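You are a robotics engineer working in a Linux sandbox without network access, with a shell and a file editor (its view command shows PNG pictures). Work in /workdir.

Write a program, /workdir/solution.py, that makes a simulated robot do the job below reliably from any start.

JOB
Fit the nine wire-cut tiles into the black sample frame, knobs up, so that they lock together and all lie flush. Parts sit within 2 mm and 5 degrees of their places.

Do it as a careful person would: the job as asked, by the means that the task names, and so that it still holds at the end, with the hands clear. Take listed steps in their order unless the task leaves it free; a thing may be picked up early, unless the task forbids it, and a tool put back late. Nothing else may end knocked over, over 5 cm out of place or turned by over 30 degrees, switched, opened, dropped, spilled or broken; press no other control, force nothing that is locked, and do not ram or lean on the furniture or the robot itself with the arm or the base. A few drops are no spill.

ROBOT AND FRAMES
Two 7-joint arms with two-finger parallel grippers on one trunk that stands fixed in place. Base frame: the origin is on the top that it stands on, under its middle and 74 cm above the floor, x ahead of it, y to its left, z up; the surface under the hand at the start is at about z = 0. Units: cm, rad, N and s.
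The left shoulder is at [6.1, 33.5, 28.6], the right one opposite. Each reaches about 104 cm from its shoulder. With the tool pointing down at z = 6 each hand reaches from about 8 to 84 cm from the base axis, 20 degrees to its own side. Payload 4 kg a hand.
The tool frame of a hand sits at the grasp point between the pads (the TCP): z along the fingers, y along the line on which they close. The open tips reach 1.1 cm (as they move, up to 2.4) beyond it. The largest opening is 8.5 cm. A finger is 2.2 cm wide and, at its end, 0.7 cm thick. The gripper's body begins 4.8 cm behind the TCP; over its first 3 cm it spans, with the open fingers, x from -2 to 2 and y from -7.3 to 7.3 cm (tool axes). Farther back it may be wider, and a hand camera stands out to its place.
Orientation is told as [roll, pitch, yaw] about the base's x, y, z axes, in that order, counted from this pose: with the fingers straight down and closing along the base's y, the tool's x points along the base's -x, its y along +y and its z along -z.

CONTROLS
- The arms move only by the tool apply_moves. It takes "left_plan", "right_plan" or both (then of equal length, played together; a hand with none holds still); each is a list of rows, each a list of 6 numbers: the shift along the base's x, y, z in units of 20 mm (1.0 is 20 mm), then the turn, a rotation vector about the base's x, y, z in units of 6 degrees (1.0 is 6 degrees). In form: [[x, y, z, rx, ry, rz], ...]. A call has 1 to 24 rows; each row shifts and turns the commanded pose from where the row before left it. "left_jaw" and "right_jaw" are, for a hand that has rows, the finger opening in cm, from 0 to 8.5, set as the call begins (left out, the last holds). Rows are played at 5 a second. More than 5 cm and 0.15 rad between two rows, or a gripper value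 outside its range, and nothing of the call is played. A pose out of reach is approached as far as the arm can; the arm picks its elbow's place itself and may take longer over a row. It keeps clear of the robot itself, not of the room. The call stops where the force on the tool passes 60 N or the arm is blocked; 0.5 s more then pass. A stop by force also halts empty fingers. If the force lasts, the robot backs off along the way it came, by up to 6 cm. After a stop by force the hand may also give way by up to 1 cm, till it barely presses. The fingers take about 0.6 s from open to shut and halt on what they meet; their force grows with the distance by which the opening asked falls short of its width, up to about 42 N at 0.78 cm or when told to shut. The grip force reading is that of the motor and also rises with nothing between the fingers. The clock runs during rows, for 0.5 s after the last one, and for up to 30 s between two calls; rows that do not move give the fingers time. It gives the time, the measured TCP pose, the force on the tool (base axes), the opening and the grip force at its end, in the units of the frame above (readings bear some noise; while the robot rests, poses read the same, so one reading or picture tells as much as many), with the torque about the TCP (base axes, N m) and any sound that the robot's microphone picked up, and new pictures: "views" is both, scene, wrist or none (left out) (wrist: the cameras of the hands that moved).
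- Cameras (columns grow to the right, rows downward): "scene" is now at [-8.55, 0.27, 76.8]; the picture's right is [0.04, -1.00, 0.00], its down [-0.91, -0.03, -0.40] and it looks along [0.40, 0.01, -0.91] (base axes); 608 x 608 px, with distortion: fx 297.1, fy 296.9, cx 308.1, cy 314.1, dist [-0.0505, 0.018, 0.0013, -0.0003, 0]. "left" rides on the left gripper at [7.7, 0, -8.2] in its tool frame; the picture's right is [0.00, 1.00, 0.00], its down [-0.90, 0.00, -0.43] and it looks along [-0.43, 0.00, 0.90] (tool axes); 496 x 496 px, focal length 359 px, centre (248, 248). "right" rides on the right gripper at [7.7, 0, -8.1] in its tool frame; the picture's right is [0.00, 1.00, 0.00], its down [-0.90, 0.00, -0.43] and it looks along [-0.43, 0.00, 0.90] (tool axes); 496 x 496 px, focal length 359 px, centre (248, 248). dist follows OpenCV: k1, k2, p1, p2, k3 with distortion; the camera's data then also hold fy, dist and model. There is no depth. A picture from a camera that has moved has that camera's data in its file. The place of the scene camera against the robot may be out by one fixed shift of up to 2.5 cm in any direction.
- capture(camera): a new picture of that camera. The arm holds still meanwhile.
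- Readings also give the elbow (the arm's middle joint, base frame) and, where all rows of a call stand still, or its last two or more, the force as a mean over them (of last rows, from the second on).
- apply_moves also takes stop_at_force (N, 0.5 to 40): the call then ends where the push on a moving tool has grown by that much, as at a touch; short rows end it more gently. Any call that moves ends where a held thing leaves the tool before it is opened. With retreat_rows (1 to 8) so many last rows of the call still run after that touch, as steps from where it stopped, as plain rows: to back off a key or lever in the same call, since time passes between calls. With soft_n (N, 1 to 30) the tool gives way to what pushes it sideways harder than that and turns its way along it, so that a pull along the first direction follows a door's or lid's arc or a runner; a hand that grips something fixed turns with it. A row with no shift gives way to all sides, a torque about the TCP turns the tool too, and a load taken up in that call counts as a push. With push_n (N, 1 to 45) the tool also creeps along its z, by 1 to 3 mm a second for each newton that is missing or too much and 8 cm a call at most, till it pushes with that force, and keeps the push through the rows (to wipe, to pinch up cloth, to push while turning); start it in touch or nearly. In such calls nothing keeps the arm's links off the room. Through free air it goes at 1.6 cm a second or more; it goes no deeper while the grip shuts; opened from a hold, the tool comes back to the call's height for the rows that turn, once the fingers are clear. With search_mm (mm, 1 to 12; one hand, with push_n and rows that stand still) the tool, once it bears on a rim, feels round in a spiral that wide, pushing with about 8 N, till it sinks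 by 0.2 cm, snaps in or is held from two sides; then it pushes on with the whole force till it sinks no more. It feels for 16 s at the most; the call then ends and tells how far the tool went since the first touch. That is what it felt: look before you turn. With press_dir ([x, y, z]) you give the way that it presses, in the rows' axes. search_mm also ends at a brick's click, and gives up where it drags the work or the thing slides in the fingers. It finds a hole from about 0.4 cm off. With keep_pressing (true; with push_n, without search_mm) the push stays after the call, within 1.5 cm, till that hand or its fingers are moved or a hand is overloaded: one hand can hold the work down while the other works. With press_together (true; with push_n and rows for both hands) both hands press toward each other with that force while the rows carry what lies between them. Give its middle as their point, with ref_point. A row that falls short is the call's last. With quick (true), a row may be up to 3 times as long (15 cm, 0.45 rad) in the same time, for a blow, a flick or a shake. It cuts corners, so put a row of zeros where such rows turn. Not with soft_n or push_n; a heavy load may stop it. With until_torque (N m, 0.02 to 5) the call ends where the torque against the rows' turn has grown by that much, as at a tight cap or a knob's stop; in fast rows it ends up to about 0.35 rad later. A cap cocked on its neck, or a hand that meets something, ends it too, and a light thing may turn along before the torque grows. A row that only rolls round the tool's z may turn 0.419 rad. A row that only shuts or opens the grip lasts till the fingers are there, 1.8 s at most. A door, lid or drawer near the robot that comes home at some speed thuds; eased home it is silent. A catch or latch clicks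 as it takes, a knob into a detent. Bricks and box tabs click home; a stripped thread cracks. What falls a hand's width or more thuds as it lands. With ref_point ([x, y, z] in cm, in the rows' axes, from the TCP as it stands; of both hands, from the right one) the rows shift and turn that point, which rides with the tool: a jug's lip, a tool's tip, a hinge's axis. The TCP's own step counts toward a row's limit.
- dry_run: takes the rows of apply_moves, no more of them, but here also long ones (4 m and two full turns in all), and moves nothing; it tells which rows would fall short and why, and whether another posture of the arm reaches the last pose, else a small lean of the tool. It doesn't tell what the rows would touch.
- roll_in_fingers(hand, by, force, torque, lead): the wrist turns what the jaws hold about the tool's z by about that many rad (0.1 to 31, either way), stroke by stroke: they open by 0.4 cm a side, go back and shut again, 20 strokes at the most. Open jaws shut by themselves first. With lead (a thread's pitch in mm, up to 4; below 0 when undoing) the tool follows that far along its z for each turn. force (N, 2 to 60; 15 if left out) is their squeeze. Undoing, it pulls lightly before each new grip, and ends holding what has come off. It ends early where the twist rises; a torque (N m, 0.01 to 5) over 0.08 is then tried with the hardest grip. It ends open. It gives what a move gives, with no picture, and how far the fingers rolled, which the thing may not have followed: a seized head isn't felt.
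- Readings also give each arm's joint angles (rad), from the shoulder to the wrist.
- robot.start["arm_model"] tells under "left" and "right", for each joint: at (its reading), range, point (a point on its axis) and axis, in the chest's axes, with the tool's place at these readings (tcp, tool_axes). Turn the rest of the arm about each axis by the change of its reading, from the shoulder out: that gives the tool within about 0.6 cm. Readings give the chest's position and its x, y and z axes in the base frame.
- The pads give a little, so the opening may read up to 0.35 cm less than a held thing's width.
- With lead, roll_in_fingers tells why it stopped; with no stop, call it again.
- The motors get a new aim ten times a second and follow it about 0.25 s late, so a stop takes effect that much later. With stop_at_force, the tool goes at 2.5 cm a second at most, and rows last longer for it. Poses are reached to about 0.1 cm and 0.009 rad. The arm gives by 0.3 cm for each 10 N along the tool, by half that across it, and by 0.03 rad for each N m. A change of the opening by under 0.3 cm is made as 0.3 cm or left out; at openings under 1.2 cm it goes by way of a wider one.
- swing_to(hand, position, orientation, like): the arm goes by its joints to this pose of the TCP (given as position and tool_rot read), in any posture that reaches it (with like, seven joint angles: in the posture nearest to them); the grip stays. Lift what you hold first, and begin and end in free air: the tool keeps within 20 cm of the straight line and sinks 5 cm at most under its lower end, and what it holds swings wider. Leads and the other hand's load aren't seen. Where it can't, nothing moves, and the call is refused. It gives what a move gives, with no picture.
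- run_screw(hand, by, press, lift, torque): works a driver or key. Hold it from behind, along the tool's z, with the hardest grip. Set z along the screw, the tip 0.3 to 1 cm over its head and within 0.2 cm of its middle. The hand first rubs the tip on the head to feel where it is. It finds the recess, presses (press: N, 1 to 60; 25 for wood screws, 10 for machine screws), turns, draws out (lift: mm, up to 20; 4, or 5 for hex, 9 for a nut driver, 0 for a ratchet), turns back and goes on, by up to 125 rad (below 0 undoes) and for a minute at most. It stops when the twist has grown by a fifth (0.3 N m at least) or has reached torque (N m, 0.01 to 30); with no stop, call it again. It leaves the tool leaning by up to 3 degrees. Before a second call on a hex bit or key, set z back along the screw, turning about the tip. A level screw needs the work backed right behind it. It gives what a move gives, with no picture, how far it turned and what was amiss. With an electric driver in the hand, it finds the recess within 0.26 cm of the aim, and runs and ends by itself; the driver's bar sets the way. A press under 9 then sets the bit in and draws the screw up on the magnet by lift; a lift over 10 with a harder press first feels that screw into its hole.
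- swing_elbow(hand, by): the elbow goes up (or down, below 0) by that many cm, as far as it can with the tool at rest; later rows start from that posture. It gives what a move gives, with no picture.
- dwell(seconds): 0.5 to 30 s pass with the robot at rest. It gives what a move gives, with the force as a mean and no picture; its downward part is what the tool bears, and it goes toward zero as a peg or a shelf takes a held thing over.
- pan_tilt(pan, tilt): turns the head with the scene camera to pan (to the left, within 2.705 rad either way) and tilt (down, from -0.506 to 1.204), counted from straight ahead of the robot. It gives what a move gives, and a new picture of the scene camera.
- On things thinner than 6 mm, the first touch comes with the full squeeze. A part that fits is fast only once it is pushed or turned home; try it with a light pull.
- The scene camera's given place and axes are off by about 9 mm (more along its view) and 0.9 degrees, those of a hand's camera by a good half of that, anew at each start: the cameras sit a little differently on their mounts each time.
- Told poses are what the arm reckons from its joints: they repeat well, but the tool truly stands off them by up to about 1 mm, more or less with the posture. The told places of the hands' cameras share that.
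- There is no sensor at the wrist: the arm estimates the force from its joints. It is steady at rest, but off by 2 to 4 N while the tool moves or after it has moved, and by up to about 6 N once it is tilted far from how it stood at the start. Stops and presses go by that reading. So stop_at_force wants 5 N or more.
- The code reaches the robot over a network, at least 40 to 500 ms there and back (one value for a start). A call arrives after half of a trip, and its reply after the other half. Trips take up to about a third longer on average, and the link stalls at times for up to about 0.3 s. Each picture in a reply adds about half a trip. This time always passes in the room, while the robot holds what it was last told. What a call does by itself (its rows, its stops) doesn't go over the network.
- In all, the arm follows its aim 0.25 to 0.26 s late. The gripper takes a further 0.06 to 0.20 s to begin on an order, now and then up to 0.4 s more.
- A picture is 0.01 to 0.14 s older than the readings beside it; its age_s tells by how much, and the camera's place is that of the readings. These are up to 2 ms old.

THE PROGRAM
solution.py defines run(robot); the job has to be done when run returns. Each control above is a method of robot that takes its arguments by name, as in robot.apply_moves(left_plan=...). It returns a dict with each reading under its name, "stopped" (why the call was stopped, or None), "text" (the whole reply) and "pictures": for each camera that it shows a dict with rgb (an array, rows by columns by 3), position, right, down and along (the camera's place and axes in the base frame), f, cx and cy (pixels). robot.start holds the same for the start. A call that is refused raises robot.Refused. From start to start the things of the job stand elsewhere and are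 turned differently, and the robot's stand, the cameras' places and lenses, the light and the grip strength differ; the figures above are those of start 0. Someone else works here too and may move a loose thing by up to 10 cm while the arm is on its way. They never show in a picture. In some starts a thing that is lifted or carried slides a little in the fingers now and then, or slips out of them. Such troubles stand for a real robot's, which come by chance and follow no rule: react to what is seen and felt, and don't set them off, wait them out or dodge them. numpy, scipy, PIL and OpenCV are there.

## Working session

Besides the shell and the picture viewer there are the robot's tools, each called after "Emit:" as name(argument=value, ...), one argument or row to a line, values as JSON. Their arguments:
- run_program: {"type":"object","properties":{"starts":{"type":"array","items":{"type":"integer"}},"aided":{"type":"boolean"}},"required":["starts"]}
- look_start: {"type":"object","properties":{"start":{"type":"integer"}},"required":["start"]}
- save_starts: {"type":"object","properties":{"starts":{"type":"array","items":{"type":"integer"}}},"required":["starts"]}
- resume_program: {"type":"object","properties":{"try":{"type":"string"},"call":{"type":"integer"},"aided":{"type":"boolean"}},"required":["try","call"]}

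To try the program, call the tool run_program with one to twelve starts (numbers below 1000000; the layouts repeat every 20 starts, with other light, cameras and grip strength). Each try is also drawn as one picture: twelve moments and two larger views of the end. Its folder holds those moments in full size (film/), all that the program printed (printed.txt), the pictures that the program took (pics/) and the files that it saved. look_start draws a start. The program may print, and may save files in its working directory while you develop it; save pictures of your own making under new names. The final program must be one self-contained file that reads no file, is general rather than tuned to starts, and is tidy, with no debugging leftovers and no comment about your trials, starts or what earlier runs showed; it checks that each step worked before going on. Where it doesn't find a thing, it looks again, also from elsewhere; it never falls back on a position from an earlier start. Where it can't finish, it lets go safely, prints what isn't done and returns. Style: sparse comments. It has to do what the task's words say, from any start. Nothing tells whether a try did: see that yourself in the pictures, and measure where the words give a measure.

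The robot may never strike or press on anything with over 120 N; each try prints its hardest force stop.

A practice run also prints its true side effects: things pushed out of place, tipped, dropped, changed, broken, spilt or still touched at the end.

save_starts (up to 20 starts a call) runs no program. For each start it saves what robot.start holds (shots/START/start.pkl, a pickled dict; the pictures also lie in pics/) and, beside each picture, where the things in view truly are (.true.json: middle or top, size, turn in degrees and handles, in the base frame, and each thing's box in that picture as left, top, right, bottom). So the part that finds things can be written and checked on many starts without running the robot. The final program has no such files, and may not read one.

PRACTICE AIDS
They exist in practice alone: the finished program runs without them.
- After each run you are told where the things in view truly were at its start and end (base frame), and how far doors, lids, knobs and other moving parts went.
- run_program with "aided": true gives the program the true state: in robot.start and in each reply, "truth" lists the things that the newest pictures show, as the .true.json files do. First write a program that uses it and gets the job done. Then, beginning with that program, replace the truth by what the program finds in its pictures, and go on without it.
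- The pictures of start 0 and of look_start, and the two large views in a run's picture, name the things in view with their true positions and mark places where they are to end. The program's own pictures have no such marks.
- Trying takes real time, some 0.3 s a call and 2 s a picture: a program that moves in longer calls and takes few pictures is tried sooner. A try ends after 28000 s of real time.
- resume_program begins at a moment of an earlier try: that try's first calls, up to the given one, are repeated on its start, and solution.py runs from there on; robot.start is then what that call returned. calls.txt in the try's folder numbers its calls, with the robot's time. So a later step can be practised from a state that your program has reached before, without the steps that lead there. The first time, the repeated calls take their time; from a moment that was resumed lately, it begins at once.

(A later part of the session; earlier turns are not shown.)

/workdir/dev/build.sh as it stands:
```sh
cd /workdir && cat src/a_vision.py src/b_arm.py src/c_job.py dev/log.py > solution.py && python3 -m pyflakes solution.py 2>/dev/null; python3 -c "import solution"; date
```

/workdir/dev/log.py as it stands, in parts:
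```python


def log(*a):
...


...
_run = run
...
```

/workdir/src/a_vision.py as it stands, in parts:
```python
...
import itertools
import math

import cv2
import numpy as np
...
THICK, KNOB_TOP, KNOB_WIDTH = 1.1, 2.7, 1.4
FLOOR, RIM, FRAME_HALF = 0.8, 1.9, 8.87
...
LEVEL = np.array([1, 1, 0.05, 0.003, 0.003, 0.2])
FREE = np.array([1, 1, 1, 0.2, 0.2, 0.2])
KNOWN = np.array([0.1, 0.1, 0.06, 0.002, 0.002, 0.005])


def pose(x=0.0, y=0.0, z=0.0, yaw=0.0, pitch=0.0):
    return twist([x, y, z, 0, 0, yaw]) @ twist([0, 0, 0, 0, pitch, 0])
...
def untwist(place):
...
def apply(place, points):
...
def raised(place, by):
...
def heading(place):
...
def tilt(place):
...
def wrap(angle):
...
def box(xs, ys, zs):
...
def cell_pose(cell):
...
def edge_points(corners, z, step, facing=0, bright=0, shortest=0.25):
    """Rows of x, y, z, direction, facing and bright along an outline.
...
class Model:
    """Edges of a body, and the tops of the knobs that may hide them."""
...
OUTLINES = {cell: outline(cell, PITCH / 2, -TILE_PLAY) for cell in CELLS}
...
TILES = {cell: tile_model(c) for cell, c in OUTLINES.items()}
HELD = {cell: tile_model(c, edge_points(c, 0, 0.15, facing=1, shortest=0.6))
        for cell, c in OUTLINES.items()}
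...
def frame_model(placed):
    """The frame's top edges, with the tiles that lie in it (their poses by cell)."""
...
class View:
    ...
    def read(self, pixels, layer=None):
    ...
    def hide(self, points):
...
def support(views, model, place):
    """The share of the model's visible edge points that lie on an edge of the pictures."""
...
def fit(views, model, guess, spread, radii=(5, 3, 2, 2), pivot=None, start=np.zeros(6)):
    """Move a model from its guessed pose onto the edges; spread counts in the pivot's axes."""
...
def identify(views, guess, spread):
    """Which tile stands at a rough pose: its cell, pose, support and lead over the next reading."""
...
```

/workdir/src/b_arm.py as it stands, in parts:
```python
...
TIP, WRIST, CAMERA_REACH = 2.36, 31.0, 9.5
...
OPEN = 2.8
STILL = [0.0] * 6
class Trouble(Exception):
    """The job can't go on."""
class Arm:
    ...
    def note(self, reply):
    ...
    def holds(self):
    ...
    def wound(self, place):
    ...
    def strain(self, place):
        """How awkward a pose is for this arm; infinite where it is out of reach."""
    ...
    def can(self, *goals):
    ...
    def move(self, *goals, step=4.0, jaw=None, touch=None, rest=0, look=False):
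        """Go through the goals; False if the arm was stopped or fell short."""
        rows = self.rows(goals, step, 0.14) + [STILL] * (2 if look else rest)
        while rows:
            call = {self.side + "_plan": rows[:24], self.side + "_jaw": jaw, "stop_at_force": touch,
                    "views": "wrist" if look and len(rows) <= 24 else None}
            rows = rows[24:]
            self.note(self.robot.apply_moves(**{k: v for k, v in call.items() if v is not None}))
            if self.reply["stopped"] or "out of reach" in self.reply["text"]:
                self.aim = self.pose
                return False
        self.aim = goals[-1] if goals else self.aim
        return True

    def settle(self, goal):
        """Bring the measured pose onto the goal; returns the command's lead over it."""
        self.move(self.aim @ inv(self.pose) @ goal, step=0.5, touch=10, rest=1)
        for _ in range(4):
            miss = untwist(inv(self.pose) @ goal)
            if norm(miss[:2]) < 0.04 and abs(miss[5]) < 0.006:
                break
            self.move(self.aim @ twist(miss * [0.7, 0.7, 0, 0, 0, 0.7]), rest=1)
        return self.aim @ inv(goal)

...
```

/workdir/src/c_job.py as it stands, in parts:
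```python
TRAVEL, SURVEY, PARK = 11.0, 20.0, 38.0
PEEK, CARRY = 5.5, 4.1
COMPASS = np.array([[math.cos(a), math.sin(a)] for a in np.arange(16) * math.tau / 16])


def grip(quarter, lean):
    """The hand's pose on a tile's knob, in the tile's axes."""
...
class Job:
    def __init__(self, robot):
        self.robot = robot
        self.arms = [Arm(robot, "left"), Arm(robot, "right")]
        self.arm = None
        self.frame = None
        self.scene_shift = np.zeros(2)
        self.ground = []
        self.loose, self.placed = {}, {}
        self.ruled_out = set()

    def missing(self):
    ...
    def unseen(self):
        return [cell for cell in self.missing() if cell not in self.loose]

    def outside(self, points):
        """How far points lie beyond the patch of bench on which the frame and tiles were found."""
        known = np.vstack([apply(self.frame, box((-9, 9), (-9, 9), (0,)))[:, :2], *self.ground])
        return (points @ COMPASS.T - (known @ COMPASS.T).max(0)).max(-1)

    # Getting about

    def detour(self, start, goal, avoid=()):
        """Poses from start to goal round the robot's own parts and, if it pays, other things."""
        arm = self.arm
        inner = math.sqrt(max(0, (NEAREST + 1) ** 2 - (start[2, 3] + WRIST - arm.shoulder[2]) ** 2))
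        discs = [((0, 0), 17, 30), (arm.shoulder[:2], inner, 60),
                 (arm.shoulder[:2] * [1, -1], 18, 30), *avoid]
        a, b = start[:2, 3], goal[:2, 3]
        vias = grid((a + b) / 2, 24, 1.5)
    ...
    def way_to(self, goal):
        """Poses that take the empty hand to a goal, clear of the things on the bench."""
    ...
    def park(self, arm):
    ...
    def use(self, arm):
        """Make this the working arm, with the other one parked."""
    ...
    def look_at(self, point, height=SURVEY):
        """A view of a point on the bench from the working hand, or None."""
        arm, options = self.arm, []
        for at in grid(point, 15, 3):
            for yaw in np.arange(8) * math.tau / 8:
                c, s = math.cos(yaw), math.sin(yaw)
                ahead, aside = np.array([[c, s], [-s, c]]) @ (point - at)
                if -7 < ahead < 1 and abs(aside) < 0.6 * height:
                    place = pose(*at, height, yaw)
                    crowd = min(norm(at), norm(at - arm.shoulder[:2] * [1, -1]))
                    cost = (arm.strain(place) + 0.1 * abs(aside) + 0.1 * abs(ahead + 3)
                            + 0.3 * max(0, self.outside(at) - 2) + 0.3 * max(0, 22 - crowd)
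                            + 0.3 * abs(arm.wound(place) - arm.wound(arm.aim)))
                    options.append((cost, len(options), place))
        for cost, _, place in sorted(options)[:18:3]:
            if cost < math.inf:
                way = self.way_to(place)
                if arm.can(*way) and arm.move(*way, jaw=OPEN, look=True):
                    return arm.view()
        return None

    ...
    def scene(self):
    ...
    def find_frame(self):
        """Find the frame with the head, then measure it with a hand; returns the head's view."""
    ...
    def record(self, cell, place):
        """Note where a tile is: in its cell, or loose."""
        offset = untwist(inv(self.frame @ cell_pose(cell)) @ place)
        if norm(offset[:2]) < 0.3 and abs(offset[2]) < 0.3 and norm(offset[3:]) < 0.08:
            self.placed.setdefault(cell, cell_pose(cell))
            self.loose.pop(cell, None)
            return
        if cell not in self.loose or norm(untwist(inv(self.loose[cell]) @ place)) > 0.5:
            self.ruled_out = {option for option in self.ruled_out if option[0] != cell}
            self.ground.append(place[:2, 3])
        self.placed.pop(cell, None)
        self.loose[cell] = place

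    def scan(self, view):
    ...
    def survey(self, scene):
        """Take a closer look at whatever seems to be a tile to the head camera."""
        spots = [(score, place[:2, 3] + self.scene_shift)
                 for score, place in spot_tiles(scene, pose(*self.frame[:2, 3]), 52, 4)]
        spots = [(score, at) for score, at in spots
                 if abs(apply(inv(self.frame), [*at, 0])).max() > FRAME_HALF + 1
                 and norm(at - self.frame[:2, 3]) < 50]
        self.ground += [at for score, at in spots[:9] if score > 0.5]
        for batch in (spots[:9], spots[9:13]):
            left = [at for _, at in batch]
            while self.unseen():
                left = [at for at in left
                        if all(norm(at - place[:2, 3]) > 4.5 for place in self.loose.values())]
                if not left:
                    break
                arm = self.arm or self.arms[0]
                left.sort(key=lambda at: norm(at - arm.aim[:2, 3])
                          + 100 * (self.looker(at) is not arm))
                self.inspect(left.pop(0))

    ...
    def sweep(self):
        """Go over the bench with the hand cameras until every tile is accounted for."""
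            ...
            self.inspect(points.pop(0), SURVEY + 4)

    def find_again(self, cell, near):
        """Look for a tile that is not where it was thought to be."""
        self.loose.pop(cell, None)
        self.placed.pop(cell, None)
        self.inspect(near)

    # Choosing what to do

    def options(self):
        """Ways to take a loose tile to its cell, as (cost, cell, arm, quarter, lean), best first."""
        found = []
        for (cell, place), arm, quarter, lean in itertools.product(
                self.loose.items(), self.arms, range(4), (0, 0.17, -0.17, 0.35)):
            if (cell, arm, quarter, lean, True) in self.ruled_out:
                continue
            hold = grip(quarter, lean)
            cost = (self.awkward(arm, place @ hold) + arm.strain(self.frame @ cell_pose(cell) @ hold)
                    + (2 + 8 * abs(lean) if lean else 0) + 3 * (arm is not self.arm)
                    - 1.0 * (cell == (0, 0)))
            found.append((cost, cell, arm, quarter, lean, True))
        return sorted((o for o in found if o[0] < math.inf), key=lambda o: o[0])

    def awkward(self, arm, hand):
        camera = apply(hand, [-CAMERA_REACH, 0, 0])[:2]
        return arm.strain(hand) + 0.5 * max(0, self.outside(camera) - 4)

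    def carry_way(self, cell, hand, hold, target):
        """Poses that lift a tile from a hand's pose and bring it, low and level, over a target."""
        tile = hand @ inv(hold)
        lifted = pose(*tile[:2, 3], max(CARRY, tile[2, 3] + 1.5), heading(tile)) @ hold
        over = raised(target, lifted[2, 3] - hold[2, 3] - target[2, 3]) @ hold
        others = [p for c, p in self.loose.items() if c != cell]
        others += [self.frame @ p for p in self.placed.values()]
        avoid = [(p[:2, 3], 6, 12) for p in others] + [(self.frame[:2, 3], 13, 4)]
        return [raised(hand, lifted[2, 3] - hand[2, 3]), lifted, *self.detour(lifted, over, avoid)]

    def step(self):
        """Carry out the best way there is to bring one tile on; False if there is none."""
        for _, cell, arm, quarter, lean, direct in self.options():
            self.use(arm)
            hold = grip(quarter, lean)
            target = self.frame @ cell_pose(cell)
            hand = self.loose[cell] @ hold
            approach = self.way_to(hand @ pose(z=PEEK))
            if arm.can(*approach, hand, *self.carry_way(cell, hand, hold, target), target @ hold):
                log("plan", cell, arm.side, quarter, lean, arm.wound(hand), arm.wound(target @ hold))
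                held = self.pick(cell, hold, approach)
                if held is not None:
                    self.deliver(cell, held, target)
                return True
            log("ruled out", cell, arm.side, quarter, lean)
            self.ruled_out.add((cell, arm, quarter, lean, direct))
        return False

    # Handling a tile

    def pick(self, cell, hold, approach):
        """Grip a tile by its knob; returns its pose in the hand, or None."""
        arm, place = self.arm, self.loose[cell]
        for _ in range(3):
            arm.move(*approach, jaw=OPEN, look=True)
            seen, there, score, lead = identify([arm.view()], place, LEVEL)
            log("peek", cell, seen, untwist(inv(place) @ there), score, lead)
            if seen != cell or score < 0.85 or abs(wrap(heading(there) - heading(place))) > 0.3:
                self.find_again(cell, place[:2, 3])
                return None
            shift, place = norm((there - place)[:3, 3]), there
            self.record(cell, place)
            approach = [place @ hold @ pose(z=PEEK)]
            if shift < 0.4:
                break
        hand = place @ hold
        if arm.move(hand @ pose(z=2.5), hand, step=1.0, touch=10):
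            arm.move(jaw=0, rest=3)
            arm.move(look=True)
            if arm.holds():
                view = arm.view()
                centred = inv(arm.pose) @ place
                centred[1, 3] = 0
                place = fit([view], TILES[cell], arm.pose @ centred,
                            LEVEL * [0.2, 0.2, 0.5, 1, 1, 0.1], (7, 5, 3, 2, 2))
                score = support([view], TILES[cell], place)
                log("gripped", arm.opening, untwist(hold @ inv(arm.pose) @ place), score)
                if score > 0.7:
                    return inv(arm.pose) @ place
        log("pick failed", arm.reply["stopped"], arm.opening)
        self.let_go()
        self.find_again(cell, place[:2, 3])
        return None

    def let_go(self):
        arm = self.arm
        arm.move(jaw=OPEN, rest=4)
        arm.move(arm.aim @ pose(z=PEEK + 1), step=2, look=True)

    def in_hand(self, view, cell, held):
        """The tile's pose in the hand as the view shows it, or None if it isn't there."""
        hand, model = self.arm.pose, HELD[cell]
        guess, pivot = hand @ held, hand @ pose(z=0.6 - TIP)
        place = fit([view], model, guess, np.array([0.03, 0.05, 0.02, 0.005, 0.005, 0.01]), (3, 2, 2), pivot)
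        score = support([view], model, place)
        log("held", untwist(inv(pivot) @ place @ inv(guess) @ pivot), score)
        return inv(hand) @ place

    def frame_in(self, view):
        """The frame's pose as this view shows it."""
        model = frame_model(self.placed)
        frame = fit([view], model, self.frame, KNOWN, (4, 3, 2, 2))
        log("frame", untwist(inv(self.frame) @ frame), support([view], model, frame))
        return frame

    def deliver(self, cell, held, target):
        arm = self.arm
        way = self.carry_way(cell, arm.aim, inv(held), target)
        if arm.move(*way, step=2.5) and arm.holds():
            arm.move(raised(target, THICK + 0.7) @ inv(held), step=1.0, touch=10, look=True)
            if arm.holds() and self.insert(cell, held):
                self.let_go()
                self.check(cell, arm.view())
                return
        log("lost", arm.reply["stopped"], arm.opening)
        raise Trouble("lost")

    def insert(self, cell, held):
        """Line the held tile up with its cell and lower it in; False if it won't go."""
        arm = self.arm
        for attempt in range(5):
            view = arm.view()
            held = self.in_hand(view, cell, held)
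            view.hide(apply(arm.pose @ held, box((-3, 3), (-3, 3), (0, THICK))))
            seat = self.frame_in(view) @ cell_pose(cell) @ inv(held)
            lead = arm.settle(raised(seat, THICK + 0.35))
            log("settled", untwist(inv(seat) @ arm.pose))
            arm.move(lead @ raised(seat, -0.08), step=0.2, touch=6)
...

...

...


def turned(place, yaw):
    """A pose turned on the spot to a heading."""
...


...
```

```bash
cd /workdir
python3 - <<'EOF'
import re
b=open('src/b_arm.py').read()
b=b.replace('''        self.aim = goals[-1] if goals else self.aim
        return True
''','''        self.aim = goals[-1] if goals else self.aim
        if look and norm((self.aim - self.pose)[:3, 3]) > 0.15:
            log("miss", untwist(inv(self.aim) @ self.pose))
            self.aim = self.pose
        return True

    def press(self, force):
        """Push straight down with a force."""
        self.note(self.robot.apply_moves(**{self.side + "_plan": [STILL] * 5},
                                         push_n=force, press_dir=[0, 0, -1]))
        self.aim = self.pose
''')
open('src/b_arm.py','w').write(b)

a=open('src/a_vision.py').read()
a=a.replace('''KNOWN = np.array([0.1, 0.1, 0.06, 0.002, 0.002, 0.005])
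''','''KNOWN = np.array([0.1, 0.1, 0.06, 0.002, 0.002, 0.005])
FIRM = np.array([0.03, 0.05, 0.02, 0.005, 0.005, 0.01])
SLIDING = np.array([0.3, 0.05, 0.3, 0.02, 0.15, 0.05])
''')
open('src/a_vision.py','w').write(a)

c=open('src/c_job.py').read()
i=c.index('    # Choosing what to do'); j=c.index('def turned(')
new='''    # Choosing what to do

    def options(self):
        """Ways to bring a loose tile on, best first: into its cell, or else to a handier place."""
        found = []
        for (cell, place), arm, quarter, lean in itertools.product(
                self.loose.items(), self.arms, range(4), LEANS):
            hold = grip(quarter, lean)
            cost = (self.awkward(arm, place @ hold) + (2 + 8 * abs(lean) if lean else 0)
                    + 3 * (arm is not self.arm) - (cell == (0, 0)) - 30 * self.on_frame(place)
                    + self.setbacks[cell] + 3 * self.setbacks[cell, quarter])
            for direct in (True, False):
                option = cell, arm, quarter, lean, direct
                more = (arm.strain(self.frame @ cell_pose(cell) @ hold) if direct
                        else 12 + 5 * self.setbacks[cell])
                if cost + more < math.inf and option not in self.ruled_out:
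                    found.append((cost + more, option))
        return [option for _, option in sorted(found, key=lambda entry: entry[0])]

    def awkward(self, arm, hand):
        body = apply(hand, [[-CAMERA_REACH, 0, 7], [0, -7.3, 5], [0, 7.3, 5]])[:, :2]
        return arm.strain(hand) + 0.5 * max(0, self.outside(body).max() - 4)

    def spare_place(self, cell, hold):
        """A handy pose for a tile on the bench, where one has stood before and none stands now."""
        def cost(place):
            at = place[:2, 3]
            crowd = sum(max(0, 9 - norm(at - p[:2, 3])) for c, p in self.loose.items() if c != cell)
            onward = min(self.awkward(arm, place @ grip(quarter, 0))
                         + arm.strain(self.frame @ cell_pose(cell) @ grip(quarter, 0))
                         for arm in self.arms for quarter in range(4))
            return (10 * crowd + self.awkward(self.arm, place @ hold) + min(onward, 10)
                    + 0.05 * norm(at - self.frame[:2, 3]))

        return min((pose(*at, 0, k * math.tau / 6) for at in self.stands for k in range(6)), key=cost)

    def carry_way(self, cell, hand, hold, target):
        """Poses that lift a tile from a hand's pose and bring it, low and level, over a target."""
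        tile = hand @ inv(hold)
        lifted = pose(*tile[:2, 3], max(CARRY, tile[2, 3] + 1.5), heading(tile)) @ hold
        over = raised(target, lifted[2, 3] - hold[2, 3] - target[2, 3]) @ hold
        others = [p for c, p in self.loose.items() if c != cell]
        others += [self.frame @ p for p in self.placed.values()]
        avoid = [(p[:2, 3], 6, 12) for p in others] + [(self.frame[:2, 3], 13, 4)]
        return [raised(hand, lifted[2, 3] - hand[2, 3]), lifted, *self.detour(lifted, over, avoid)]

    def step(self):
        """Carry out the best way there is to bring one tile on; False if there is none."""
        for option in self.options():
            cell, arm, quarter, lean, direct = option
            if arm is not self.arm:
                self.use(arm)
            hold = grip(quarter, lean)
            target = self.frame @ cell_pose(cell) if direct else self.spare_place(cell, hold)
            hand = self.loose[cell] @ hold
            approach = self.way_to(hand @ pose(z=PEEK))
            if not arm.can(*approach, hand, *self.carry_way(cell, hand, hold, target), target @ hold):
                log("ruled out", cell, arm.side, quarter, lean, direct)
                self.ruled_out.add(option)
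                continue
            log("plan", cell, arm.side, quarter, lean, direct, arm.wound(hand), arm.wound(target @ hold))
            if self.pick(cell, hold, approach):
                if direct:
                    self.deliver(cell)
                else:
                    self.set_aside(cell)
            if cell not in self.placed:
                self.setbacks.update([cell, (cell, quarter)])
            return True
        return False

    # Handling a tile

    def pick(self, cell, hold, approach):
        """Grip a tile by its knob and note its pose in the hand; False if that fails."""
        arm, place = self.arm, self.loose[cell]
        spread = LEVEL if on_bench(place) else PERCHED
        for _ in range(3):
            arm.move(*approach, jaw=OPEN, look=True)
            seen, there, score, lead = identify([arm.view()], place, spread)
            log("peek", cell, seen, untwist(inv(place) @ there), score, lead)
            if seen != cell or score < 0.8 or abs(wrap(heading(there) - heading(place))) > 0.3:
                self.find_again(cell, place[:2, 3])
                return False
            shift, place = norm((there - place)[:3, 3]), there
            self.loose[cell] = place
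            approach = [place @ hold @ pose(z=PEEK)]
            if shift < 0.4:
                break
        hand = place @ hold
        if arm.move(hand @ pose(z=2.5), hand, step=1.0, touch=10):
            arm.move(jaw=0, rest=3)
            arm.move(look=True)
            if arm.holds():
                view = arm.view()
                centred = inv(arm.pose) @ place
                centred[1, 3] = 0
                place = fit([view], TILES[cell], arm.pose @ centred,
                            spread * [0.2, 0.2, 0.5, 1, 1, 0.1], (7, 5, 3, 2, 2))
                score = support([view], TILES[cell], place)
                log("gripped", arm.opening, untwist(hold @ inv(arm.pose) @ place), score)
                if score > 0.7:
                    self.held = inv(arm.pose) @ place
                    del self.loose[cell]
                    return True
        log("pick failed", arm.reply["stopped"], arm.opening)
        self.let_go()
        self.find_again(cell, place[:2, 3])
        return False

    def let_go(self):
        arm, self.held = self.arm, None
        arm.move(jaw=OPEN, rest=4)
        arm.move(arm.aim @ pose(z=PEEK + 1), step=2, look=True)

    def in_hand(self, view, cell):
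        """Measure the held tile's pose in the hand anew; False if the view doesn't show it."""
        hand, model = self.arm.pose, HELD[cell]
        guess, pivot = hand @ self.held, hand @ pose(z=0.6 - TIP)
        place = fit([view], model, guess, FIRM, (3, 2, 2), pivot)
        score = support([view], model, place)
        log("held", untwist(inv(pivot) @ place @ inv(guess) @ pivot), score)
        if score < 0.85:
            for x, z, pitch in itertools.product((0, -0.3, 0.3), (0, -0.3, -0.6), (0, -0.2, 0.2)):
                slid = fit([view], model, guess, SLIDING, (8, 6, 4, 3, 2, 2), pivot, (x, 0, z, 0, pitch, 0))
                better = support([view], model, slid)
                if better > score + 0.04:
                    place, score = slid, better
                    log("slid", untwist(inv(pivot) @ place @ inv(guess) @ pivot), score)
        if score > 0.55:
            self.held = inv(hand) @ place
        return score > 0.55

    def frame_in(self, view):
        """The frame's pose as this view shows it."""
        model = frame_model(self.placed)
        frame = fit([view], model, self.frame, KNOWN, (4, 3, 2, 2))
        log("frame", untwist(inv(self.frame) @ frame), support([view], model, frame))
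        return frame

    def carry(self, cell, target):
        """Bring the held tile over a target; False if it didn't get there."""
        arm = self.arm
        return arm.move(*self.carry_way(cell, arm.aim, inv(self.held), target), step=2.5) and arm.holds()

    def deliver(self, cell):
        """Put the held tile into its cell, or else back on the bench."""
        arm, target = self.arm, self.frame @ cell_pose(cell)
        if self.carry(cell, target):
            arm.move(raised(target, THICK + 0.7) @ inv(self.held), step=1.0, touch=10, look=True)
            if self.insert(cell):
                self.let_go()
                if not self.check(cell, arm.view()):
                    self.find_again(cell, target[:2, 3])
                return
        self.set_aside(cell)

    def insert(self, cell):
        """Line the held tile up with its cell and lower it in; False if it won't go."""
        arm = self.arm
        for attempt, nudge in enumerate(NUDGES):
            view = arm.view()
            if not (arm.holds() and self.in_hand(view, cell)):
                return False
            view.hide(apply(arm.pose @ self.held, box((-3, 3), (-3, 3), (0, THICK))))
            seat = self.frame_in(view) @ cell_pose(cell) @ pose(*nudge) @ inv(self.held)
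            lead = arm.settle(raised(seat, THICK + 0.35))
            log("settled", untwist(inv(seat) @ arm.pose))
            arm.move(lead @ raised(seat, -0.08), step=0.2, touch=6)
            log("down", untwist(inv(seat) @ arm.pose), arm.reply[arm.side + "_ft_force"])
            if arm.holds() and (attempt or arm.pose[2, 3] < seat[2, 3] + 0.7):
                arm.press(14)
                log("pressed", untwist(inv(seat) @ arm.pose), arm.reply[arm.side + "_ft_force"])
                if arm.pose[2, 3] < seat[2, 3] + 0.2:
                    return True
            arm.move(raised(arm.aim, seat[2, 3] + THICK + 0.8 - arm.aim[2, 3]), step=0.5, look=True)
        return False

    def set_aside(self, cell):
        """Stand the held tile on the bench; look where it is, also if it has slipped out."""
        arm = self.arm
        log("aside", cell, arm.opening, arm.pose[:3, 3])
        if arm.holds():
            target = self.spare_place(cell, inv(self.held))
            self.carry(cell, target)
        if arm.holds():
            arm.move(raised(arm.aim, -(arm.aim @ self.held)[2, 3] - 0.5), step=0.5, touch=7)
        if not arm.holds():
            arm.move(raised(arm.aim, 2))
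        self.let_go()
        self.find_again(cell, arm.pose[:2, 3])

    def check(self, cell, view):
        """See whether a tile lies flush in its cell, and note where."""
        self.placed.pop(cell, None)
        frame = self.frame_in(view)
        seat = frame @ cell_pose(cell)
        model = Model(edge_points(OUTLINES[cell], THICK, 0.12, bright=1), knobs=[(0, 0, KNOB_TOP)])
        place = fit([view], model, seat, np.array([0.1, 0.1, 0.01, 0.002, 0.002, 0.03]), (3, 2, 2))
        offset, score = untwist(inv(seat) @ place), support([view], model, place)
        log("check", cell, offset, score)
        if score > 0.7 and norm(offset[:2]) < 0.2:
            self.placed[cell] = inv(frame) @ place
        return cell in self.placed

    def work(self):
        for arm in self.arms:
            self.park(arm)
        self.survey(self.find_frame())
        for _ in range(30):
            if not self.missing():
                return
            if not self.step():
                if not self.unseen():
                    raise Trouble("no way to reach")
                self.survey(self.scene())
                self.sweep()
                if not self.loose:
                    raise Trouble("not found")


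def on_bench(place):
    return abs(place[2, 3]) < 0.3 and tilt(place) < 0.04


'''
c=c[:i]+new+c[j:]
c=c.replace('''PEEK, CARRY = 5.5, 4.1
''','''PEEK, CARRY = 5.5, 4.1
LEANS = (0, 0.17, -0.17, 0.35, -0.35, 0.55)
NUDGES = ((0, 0), (0, 0), (0, 0), (0.12, 0), (-0.12, 0), (0, 0.12), (0, -0.12))
PERCHED = np.array([1, 1, 0.3, 0.05, 0.05, 0.2])
''')
c=c.replace('''        self.ground = []
        self.loose, self.placed = {}, {}
        self.ruled_out = set()
''','''        self.ground, self.stands = [], []
        self.loose, self.placed = {}, {}
        self.held = None
        self.ruled_out, self.setbacks = set(), Counter()
''')
c=c.replace('''    # Getting about
''','''    def on_frame(self, place):
        return abs((inv(self.frame) @ place)[:2, 3]).max() < FRAME_HALF + 2

    # Getting about
''')
c=c.replace('''            self.ground.append(place[:2, 3])
''','''            self.ground.append(place[:2, 3])
            if on_bench(place) and not self.on_frame(place):
                self.stands.append(place[:2, 3])
''')
c=c.replace('''        spots = [(score, at) for score, at in spots
                 if abs(apply(inv(self.frame), [*at, 0])).max() > FRAME_HALF + 1
                 and norm(at - self.frame[:2, 3]) < 50]
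        self.ground += [at for score, at in spots[:9] if score > 0.5]
        for batch in (spots[:9], spots[9:13]):''','''        spots = [(score, at) for score, at in spots
                 if not self.on_frame(pose(*at)) and norm(at - self.frame[:2, 3]) < 50]
        count = len(self.missing())
        self.ground += [at for score, at in spots[:count] if score > 0.5]
        for batch in (spots[:count], spots[count:count + 4]):''')
c=c.replace("if -7 < ahead < 1 and abs(aside) < 0.6 * height:","if -7 < ahead < 1 and abs(aside) < 0.6 * height and self.outside(at) < 7:")
open('src/c_job.py','w').write(c)
a=open('src/a_vision.py').read()
a=a.replace("import math\n","import math\nfrom collections import Counter\n")
open('src/a_vision.py','w').write(a)
EOF
sh dev/build.sh
```

```text
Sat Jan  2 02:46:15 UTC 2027
```

Emit:
run_program(
  starts=[1,2,3,6],
)

```text
start 1: the program ran to its end; ended at 407 s after 205 calls; force stops 0; side effects: none; picture: runs/010_start1/film.png
truly, at the start (base frame, cm): steel tile middle [49.6, 19.1, 1.4], turned -171.0 degrees; brass tile middle [20.9, 9.6, 1.4], turned 111.0 degrees; steel tile middle [18.7, -15.2, 1.4], turned -53.0 degrees; brass tile middle [14.2, 25.3, 1.4], turned -38.0 degrees; copper tile middle [19.8, -2.8, 1.4], turned -9.0 degrees; brass tile middle [54.5, 27.9, 1.4], turned 55.0 degrees; steel tile middle [41.2, -11.4, 1.4], turned -149.0 degrees; brass tile middle [41.5, 35.9, 1.4], turned -24.0 degrees; steel tile middle [52.5, 5.5, 1.4], turned -125.0 degrees
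truly, at the end (base frame, cm): steel tile middle [29.7, 17.1, 2.2], turned -90.0 degrees; brass tile middle [34.1, 17.4, 2.2], turned -90.0 degrees; steel tile middle [38.5, 17.8, 2.2], turned -90.0 degrees; brass tile middle [30.5, 13.0, 2.2], turned -90.0 degrees; copper tile middle [34.5, 13.1, 2.2], turned -90.0 degrees; brass tile middle [38.5, 13.4, 2.2], turned -90.0 degrees; steel tile middle [30.5, 9.0, 2.2], turned -90.0 degrees; brass tile middle [34.9, 8.2, 2.2], turned -89.0 degrees; steel tile middle [39.3, 9.1, 2.2], turned -91.0 degrees

start 2: the program ran to its end; ended at 556 s after 314 calls; force stops 0; side effects: none; picture: runs/010_start2/film.png
truly, at the start (base frame, cm): steel tile middle [43.3, -7.4, 1.4], turned -161.0 degrees; brass tile middle [10.6, -10.8, 1.4], turned 119.0 degrees; steel tile middle [58.4, -15.0, 1.4], turned 155.0 degrees; brass tile middle [32.5, 25.0, 1.4], turned 77.0 degrees; copper tile middle [62.5, 6.2, 1.4], turned -135.0 degrees; brass tile middle [17.0, 2.4, 1.4], turned -53.0 degrees; steel tile middle [43.2, 20.0, 1.4], turned -10.0 degrees; brass tile middle [19.5, 13.3, 1.4], turned 32.0 degrees; steel tile middle [30.0, -11.3, 1.4], turned 64.0 degrees
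truly, at the end (base frame, cm): steel tile middle [28.0, -0.3, 2.2], turned 0.0 degrees; brass tile middle [27.6, 4.1, 2.2], turned 0.0 degrees; steel tile middle [27.3, 8.5, 2.2], turned 0.0 degrees; brass tile middle [32.0, 0.4, 2.2], turned -1.0 degrees; copper tile middle [31.9, 4.5, 2.2], turned 0.0 degrees; brass tile middle [31.7, 8.5, 2.2], turned 0.0 degrees; steel tile middle [36.0, 0.5, 2.2], turned 0.0 degrees; brass tile middle [36.8, 4.9, 2.2], turned 0.0 degrees; steel tile middle [36.0, 9.3, 2.2], turned 0.0 degrees

start 3: the program ran to its end; ended at 444 s after 192 calls; force stops 0; side effects: none; picture: runs/010_start3/film.png
truly, at the start (base frame, cm): steel tile middle [51.0, -5.4, 1.4], turned -45.0 degrees; brass tile middle [20.7, 31.8, 1.4], turned 5.0 degrees; steel tile middle [14.8, -17.6, 1.4], turned -49.0 degrees; brass tile middle [28.2, 22.3, 1.4], turned -11.0 degrees; copper tile middle [27.1, -21.8, 1.4], turned 2.0 degrees; brass tile middle [49.5, 12.6, 1.4], turned -24.0 degrees; steel tile middle [25.7, -11.9, 1.4], turned 52.0 degrees; brass tile middle [32.7, 32.5, 1.4], turned 34.0 degrees; steel tile middle [19.2, 8.2, 1.4], turned 165.0 degrees
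truly, at the end (base frame, cm): steel tile middle [29.7, 7.0, 2.2], turned -90.0 degrees; brass tile middle [34.1, 7.4, 2.2], turned -90.0 degrees; steel tile middle [38.5, 7.8, 2.2], turned -90.0 degrees; brass tile middle [30.4, 3.0, 2.2], turned -90.0 degrees; copper tile middle [34.5, 3.1, 2.2], turned -90.0 degrees; brass tile middle [38.5, 3.3, 2.2], turned -90.0 degrees; steel tile middle [30.5, -1.0, 2.2], turned -90.0 degrees; brass tile middle [34.8, -1.8, 2.2], turned -90.0 degrees; steel tile middle [39.3, -1.0, 2.2], turned -90.0 degrees

start 6: the program ran to its end; ended at 413 s after 212 calls; force stops 0; side effects: none; picture: runs/010_start6/film.png
truly, at the start (base frame, cm): steel tile middle [41.7, 21.8, 1.4], turned 41.0 degrees; brass tile middle [30.5, 29.5, 1.4], turned 72.0 degrees; steel tile middle [44.0, -4.5, 1.4], turned 65.0 degrees; brass tile middle [22.4, 45.4, 1.4], turned -35.0 degrees; copper tile middle [17.3, -15.9, 1.4], turned 48.0 degrees; brass tile middle [10.0, -4.9, 1.4], turned -30.0 degrees; steel tile middle [22.7, -2.6, 1.4], turned 25.0 degrees; brass tile middle [8.7, 12.9, 1.4], turned -14.0 degrees; steel tile middle [41.0, 5.6, 1.4], turned 179.0 degrees; leaflet middle [80.1, -25.0, 13.3], turned 90.0 degrees
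truly, at the end (base frame, cm): steel tile middle [19.7, 17.1, 2.2], turned -90.0 degrees; brass tile middle [24.2, 17.4, 2.2], turned -90.0 degrees; steel tile middle [28.6, 17.7, 2.2], turned -90.0 degrees; brass tile middle [20.5, 13.0, 2.2], turned -91.0 degrees; copper tile middle [24.5, 13.1, 2.2], turned -90.0 degrees; brass tile middle [28.5, 13.4, 2.2], turned -90.0 degrees; steel tile middle [20.5, 9.0, 2.2], turned -91.0 degrees; brass tile middle [24.8, 8.2, 2.2], turned -90.0 degrees; steel tile middle [29.2, 9.0, 2.2], turned -90.0 degrees
```

```bash
cd /workdir; for r in runs/010*; do echo == $r; grep -E "aside|slid|failed|ruled|miss|calibrated|left the|plan" $r/log.txt | cut -c1-150; done
```

```text
== runs/010_start1
#18 miss [-0.103 -0.117 0.030 0.002 -0.000 -0.002]
#18 calibrated right [-0.038 0.130 0.050 0.005 0.003 -0.003] [34.446 12.919 0.000 -0.000 -0.000 -1.579] 0.71
#33 miss [0.108 0.145 -0.050 -0.002 0.002 -0.001]
#41 calibrated left [0.228 -0.221 -0.456 -0.004 -0.004 -0.002] [34.529 12.972 0.000 0.000 0.000 -1.571] 0.83
#44 plan (0, 0) left 2 0 True 1.05 -0.95
#50 slid [0.041 -0.005 0.012 -0.007 -0.059 -0.001] 0.86
#56 miss [0.090 0.024 -0.423 0.000 -0.000 -0.000]
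#57 plan (-1, -1) left 3 0 True -1.08 0.59
#63 slid [-0.001 0.014 0.026 0.005 -0.060 -0.007] 0.87
#68 miss [0.121 -0.001 -0.395 0.000 -0.002 -0.001]
#69 plan (-1, 0) left 3 0 True -1.75 0.52
#77 slid [0.067 0.008 -0.061 0.007 -0.013 -0.008] 0.87
#86 miss [0.067 -0.016 -0.537 -0.002 -0.000 0.003]
#87 plan (-1, 1) left 3 0 True 1.95 0.46
#93 slid [0.052 -0.042 -0.116 -0.006 -0.025 0.001] 0.93
#100 miss [0.073 -0.046 -0.415 -0.001 0.002 -0.001]
#101 plan (1, 1) left 2 0 True -1.64 -0.92
#110 slid [-0.082 0.044 0.063 0.006 -0.078 0.002] 0.91
#119 miss [0.151 0.054 -0.530 -0.000 -0.000 0.002]
#120 plan (0, 1) left 0 0 True -2.07 2.13
#127 slid [0.159 -0.014 -0.114 0.005 0.020 -0.001] 0.92
#138 miss [-0.050 -0.010 -0.496 -0.004 -0.000 0.004]
#143 miss [-0.168 -0.019 -0.358 -0.001 -0.002 -0.000]
#143 slid [0.029 -0.005 0.097 0.013 0.122 0.008] 0.93
#151 miss [-0.092 -0.053 -0.460 -0.000 0.002 0.000]
#157 plan (1, -1) left 2 0 True -1.69 -0.77
#162 miss [-0.019 0.129 0.076 -0.002 0.001 -0.003]
#164 slid [-0.039 0.022 0.051 0.003 -0.076 -0.001] 0.90
#171 miss [0.125 0.050 -0.430 0.002 0.000 -0.000]
#172 plan (1, 0) left 2 0 True -0.48 -0.85
#179 slid [-0.007 0.008 0.010 -0.006 -0.062 -0.005] 0.85
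#187 miss [0.105 -0.047 -0.523 0.004 -0.002 0.001]
#191 ruled out (0, -1) right 3 0 True
#192 plan (0, -1) right 2 0 True -2.10 -2.66
#194 miss [-0.186 0.029 0.072 0.006 -0.003 -0.000]
#199 slid [0.070 0.000 0.031 0.010 0.010 0.005] 0.90
#204 miss [-0.088 0.058 -0.747 0.002 0.002 0.000]
== runs/010_start2
#12 miss [-0.133 0.079 0.060 -0.002 -0.000 0.002]
#18 miss [-0.076 0.125 0.050 -0.004 0.000 -0.004]
#18 calibrated right [-0.273 -0.522 -0.737 0.005 0.001 -0.002] [32.051 4.520 0.000 0.000 0.000 -0.001] 0.79
#41 calibrated left [-0.089 0.381 1.234 0.001 -0.003 -0.001] [32.049 4.487 0.000 0.000 0.000 0.006] 1.14
#44 plan (0, 0) left 2 0 True -1.90 0.85
#50 slid [-0.082 0.023 0.117 -0.005 -0.056 0.012] 0.91
#59 miss [0.106 -0.039 -0.580 -0.001 -0.002 0.000]
#60 plan (1, 1) left 1 0 True 0.62 -0.88
#66 slid [0.102 0.023 -0.100 0.003 0.003 -0.001] 0.83
#75 miss [0.082 0.041 -0.590 -0.000 0.000 0.000]
#76 plan (0, 1) left 2 0 True 0.29 0.77
#95 miss [-0.010 -0.080 -0.569 -0.002 0.000 0.002]
#96 plan (1, -1) left 1 0 True -1.37 -0.73
#102 slid [-0.056 0.002 0.024 -0.012 -0.060 0.003] 0.86
#111 miss [0.192 -0.054 -0.685 -0.000 -0.001 0.001]
#112 plan (-1, -1) left 2 0 True -1.99 1.00
#117    ! apply_moves stopped in row 11 (left hand): the held thing left the tool
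#117 aside (-1, -1) 0.00 [35.850 -8.160 7.930]
#123 plan (0, 0) left 1 0 True -0.73 -0.72
#127 plan (1, 1) left 1 0 True -0.88 -0.88
#131 plan (0, 0) left 2 0 True 0.85 0.85
#135 pick failed None 1.40
#140 plan (0, 0) left 0 0 True -2.29 -2.29
#142 miss [0.176 0.050 -0.027 -0.000 -0.003 0.003]
#145 plan (1, -1) left 2 0 True 0.01 0.84
#149 plan (1, 0) left 1 0 True -0.00 -0.80
#155 slid [-0.132 0.039 -0.364 0.012 -0.309 0.008] 0.60
#155 slid [0.037 0.030 -0.655 0.009 -0.022 0.003] 0.88
#168 miss [0.194 0.014 -0.850 -0.000 -0.000 -0.000]
#169 plan (-1, 0) left 1 0 True 1.98 -0.63
#184 miss [0.054 0.074 -0.638 -0.000 -0.003 0.001]
#185 plan (0, -1) left 0 0 True -1.48 -2.23
#191 miss [0.071 0.130 -0.037 -0.000 0.002 0.006]
#191 slid [0.092 -0.003 -0.264 0.001 0.012 0.005] 0.93
#206 miss [-0.039 -0.009 -0.569 0.002 -0.002 0.000]
#207 plan (-1, -1) left 0 0 True 1.99 -2.14
#212 miss [-0.041 0.176 -0.017 0.001 0.003 0.003]
#213    ! apply_moves stopped in row 4 (left hand): the held thing left the tool
#213 aside (-1, -1) 0.00 [38.060 -7.990 7.840]
#219 ruled out (-1, 1) left 1 0 True
#220 plan (-1, -1) left 3 0 True 0.43 2.58
#226 slid [0.052 -0.010 -0.259 -0.013 -0.035 0.004] 0.89
#235 miss [0.039 -0.058 -0.554 0.000 0.000 -0.000]
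#236 plan (-1, 1) left 2 0 True -2.83 0.86
#238 miss [-0.148 -0.071 -0.060 0.001 0.002 0.003]
#244 miss [0.018 -0.176 0.043 0.002 -0.004 -0.003]
#244 slid [0.114 0.015 -0.098 0.010 0.008 0.003] 0.93
#249 miss [-0.042 -0.034 -0.540 -0.007 -0.000 0.001]
#262 plan (0, 1) left 1 0 True -0.81 -0.81
#266 plan (-1, 1) left 1 0 True -0.71 -0.71
#270 plan (1, 0) left 1 0 True -0.81 -0.80
#274 plan (-1, 0) left 1 0 True -0.63 -0.63
#278 plan (1, 1) left 2 0 True 0.69 0.69
#282 plan (1, -1) left 1 0 True -0.73 -0.73
#286 plan (0, -1) left 1 0 True -0.66 -0.65
#290 plan (0, 1) left 2 0 True 0.77 0.77
#294 plan (-1, 0) left 2 0 True 0.96 0.94
#298 plan (-1, 1) left 2 0 True 0.87 0.86
#302 plan (1, 0) left 2 0 True 0.76 0.77
#306 plan (0, -1) left 2 0 True 0.91 0.92
#310 plan (-1, -1) left 1 0 True -0.56 -0.57
#311 miss [0.180 0.046 -0.037 -0.001 0.002 0.001]
== runs/010_start3
#16 miss [-0.152 -0.009 0.000 -0.002 -0.000 0.002]
#18 calibrated right [0.433 -0.018 0.735 0.006 -0.004 -0.005] [34.535 2.937 0.000 0.000 0.000 -1.569] 0.85
#31 miss [0.063 -0.130 0.060 0.002 0.003 -0.002]
#41 miss [0.244 0.035 0.010 -0.004 -0.003 0.007]
#41 calibrated left [-0.166 -0.134 -0.023 0.003 -0.003 0.000] [34.564 2.957 0.000 0.000 0.000 -1.571] 1.20
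#45 plan (1, 1) left 3 0 True -0.75 0.82
#51 miss [0.097 -0.141 -0.026 0.000 0.003 -0.004]
#51 slid [0.070 0.027 -0.033 -0.004 -0.048 -0.013] 0.85
#58 miss [0.188 -0.106 -0.737 0.000 -0.004 -0.003]
#59 plan (1, -1) left 2 0 True 2.06 -0.60
#65 slid [-0.028 0.028 -0.003 0.004 -0.067 0.008] 0.90
#72 miss [0.114 0.062 -0.558 0.001 -0.003 -0.000]
#72 slid [-0.006 -0.008 -0.020 -0.005 -0.023 0.001] 0.77
#72 slid [-0.075 -0.017 0.088 -0.000 -0.084 -0.001] 0.86
#79 miss [0.172 0.032 -0.558 0.002 -0.000 0.000]
#79 slid [0.078 -0.003 -0.126 -0.002 -0.023 0.005] 0.92
#88 miss [0.166 0.056 -0.475 -0.000 0.000 -0.009]
#89 plan (0, -1) left 2 0 True 0.29 -0.67
#95 slid [0.118 -0.012 -0.302 -0.003 0.014 0.001] 0.82
#100 miss [0.044 -0.016 -0.510 0.001 -0.001 0.000]
#101 plan (0, 0) left 2 0 True 1.25 -0.75
#107 slid [0.075 -0.008 -0.248 0.008 0.018 -0.000] 0.84
#112 miss [0.013 0.026 -0.579 -0.000 0.000 0.000]
#113 plan (-1, 1) left 3 0 True 2.10 0.67
#119 slid [0.111 -0.056 -0.078 -0.001 -0.023 -0.003] 0.83
#124 miss [0.152 0.026 -0.485 0.000 0.002 -0.001]
#125 plan (0, 1) left 2 0 True 0.02 -0.82
#137 miss [-0.022 0.061 -0.730 0.001 0.001 0.000]
#138 plan (-1, -1) left 3 0 True 1.49 0.83
#144 slid [0.034 -0.005 0.019 -0.003 -0.044 -0.004] 0.83
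#153 miss [0.100 -0.046 -0.607 0.001 -0.003 -0.001]
#154 plan (1, 0) left 3 0 True 2.22 0.89
#166 miss [-0.001 0.017 -0.580 -0.000 0.000 0.002]
#170 ruled out (-1, 0) right 0 0 True
#171 ruled out (-1, 0) right 3 0 True
#175 plan (-1, 0) left 2 -0.35 True 0.10 -0.65
#181 slid [0.059 -0.015 0.076 -0.009 -0.096 0.000] 0.81
#181 slid [0.151 -0.016 -0.012 0.002 0.006 0.006] 0.91
#186 miss [-0.143 0.012 -0.421 0.000 0.002 0.000]
#186 slid [0.081 0.077 -0.181 0.006 -0.023 0.004] 0.39
#186 slid [0.103 -0.009 -0.061 0.004 -0.389 -0.003] 0.45
#186 slid [-0.079 -0.024 -0.564 0.002 -0.007 -0.001] 0.76
#191 miss [-0.125 0.082 -0.560 0.001 0.009 0.000]
== runs/010_start6
#14 miss [-0.128 0.074 -0.030 0.002 -0.005 0.000]
#18 calibrated right [-0.627 0.391 0.279 -0.003 -0.009 0.000] [24.493 12.987 0.000 -0.000 -0.000 -1.579] 0.79
#39 calibrated left [-0.348 -0.332 0.478 0.006 -0.001 0.000] [24.520 13.016 0.000 -0.000 -0.000 -1.586] 1.12
#46 plan (1, -1) left 2 0 True 1.57 -0.53
#52 miss [-0.094 0.152 0.046 0.005 -0.002 0.004]
#61 miss [0.022 0.086 -0.410 -0.001 -0.002 -0.000]
#62 plan (1, 1) left 3 0 True -0.93 0.82
#66 plan (0, 0) left 2 0 True 2.18 -0.75
#72 slid [0.065 -0.012 -0.006 -0.003 0.012 -0.000] 0.89
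#77 miss [0.062 -0.016 -0.470 0.001 -0.000 -0.001]
#78 plan (0, 1) left 2 0 True 0.93 -0.85
#84 slid [0.147 -0.024 -0.073 0.008 0.008 0.002] 0.95
#90 miss [-0.009 -0.074 -0.460 0.000 -0.000 0.000]
#91 plan (-1, 0) left 2 0 True 1.39 -0.87
#99 miss [-0.126 0.089 0.062 0.001 -0.002 0.000]
#105 miss [0.096 -0.045 -0.438 0.005 -0.007 -0.000]
#106 plan (-1, 1) left 2 0 True 1.92 -0.97
#112 slid [0.077 -0.030 -0.376 -0.003 0.036 -0.012] 0.94
#117 miss [0.013 0.037 -0.417 0.000 0.000 0.000]
#118 plan (1, 1) left 2 0 True -2.50 -0.75
#124 slid [-0.015 0.023 0.038 0.012 -0.072 0.005] 0.90
#131 slid [-0.037 -0.005 0.029 0.003 -0.076 -0.007] 0.88
#136 miss [0.238 0.079 -0.450 -0.001 -0.001 -0.000]
#136 slid [0.010 -0.021 -0.057 -0.006 -0.116 -0.002] 0.90
#146 plan (-1, -1) right 1 0 True -1.87 1.83
#148 miss [0.150 -0.025 0.131 -0.001 0.005 0.002]
#154 slid [-0.086 0.008 0.120 -0.003 -0.039 -0.006] 0.88
#161 slid [0.051 -0.020 -0.006 -0.006 -0.035 -0.009] 0.89
#166 miss [0.176 -0.063 -0.687 0.002 0.002 -0.000]
#167 plan (1, 0) right 3 0 True -0.21 -1.17
#182 miss [-0.014 0.021 -0.540 0.002 -0.000 0.000]
#183 ruled out (0, -1) right 3 0.35 True
#184 ruled out (0, -1) right 3 0.55 True
#185 ruled out (0, -1) right 1 -0.35 True
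#189 plan (0, -1) left 2 -0.35 True -0.81 -0.42
#195 miss [0.077 0.023 -0.134 -0.001 -0.002 -0.002]
#195 slid [0.127 0.036 -0.123 0.014 -0.012 0.004] 0.85
#202 slid [-0.011 -0.027 0.011 -0.012 -0.042 -0.005] 0.84
#211 miss [-0.073 0.061 -0.374 -0.001 0.002 -0.002]
```

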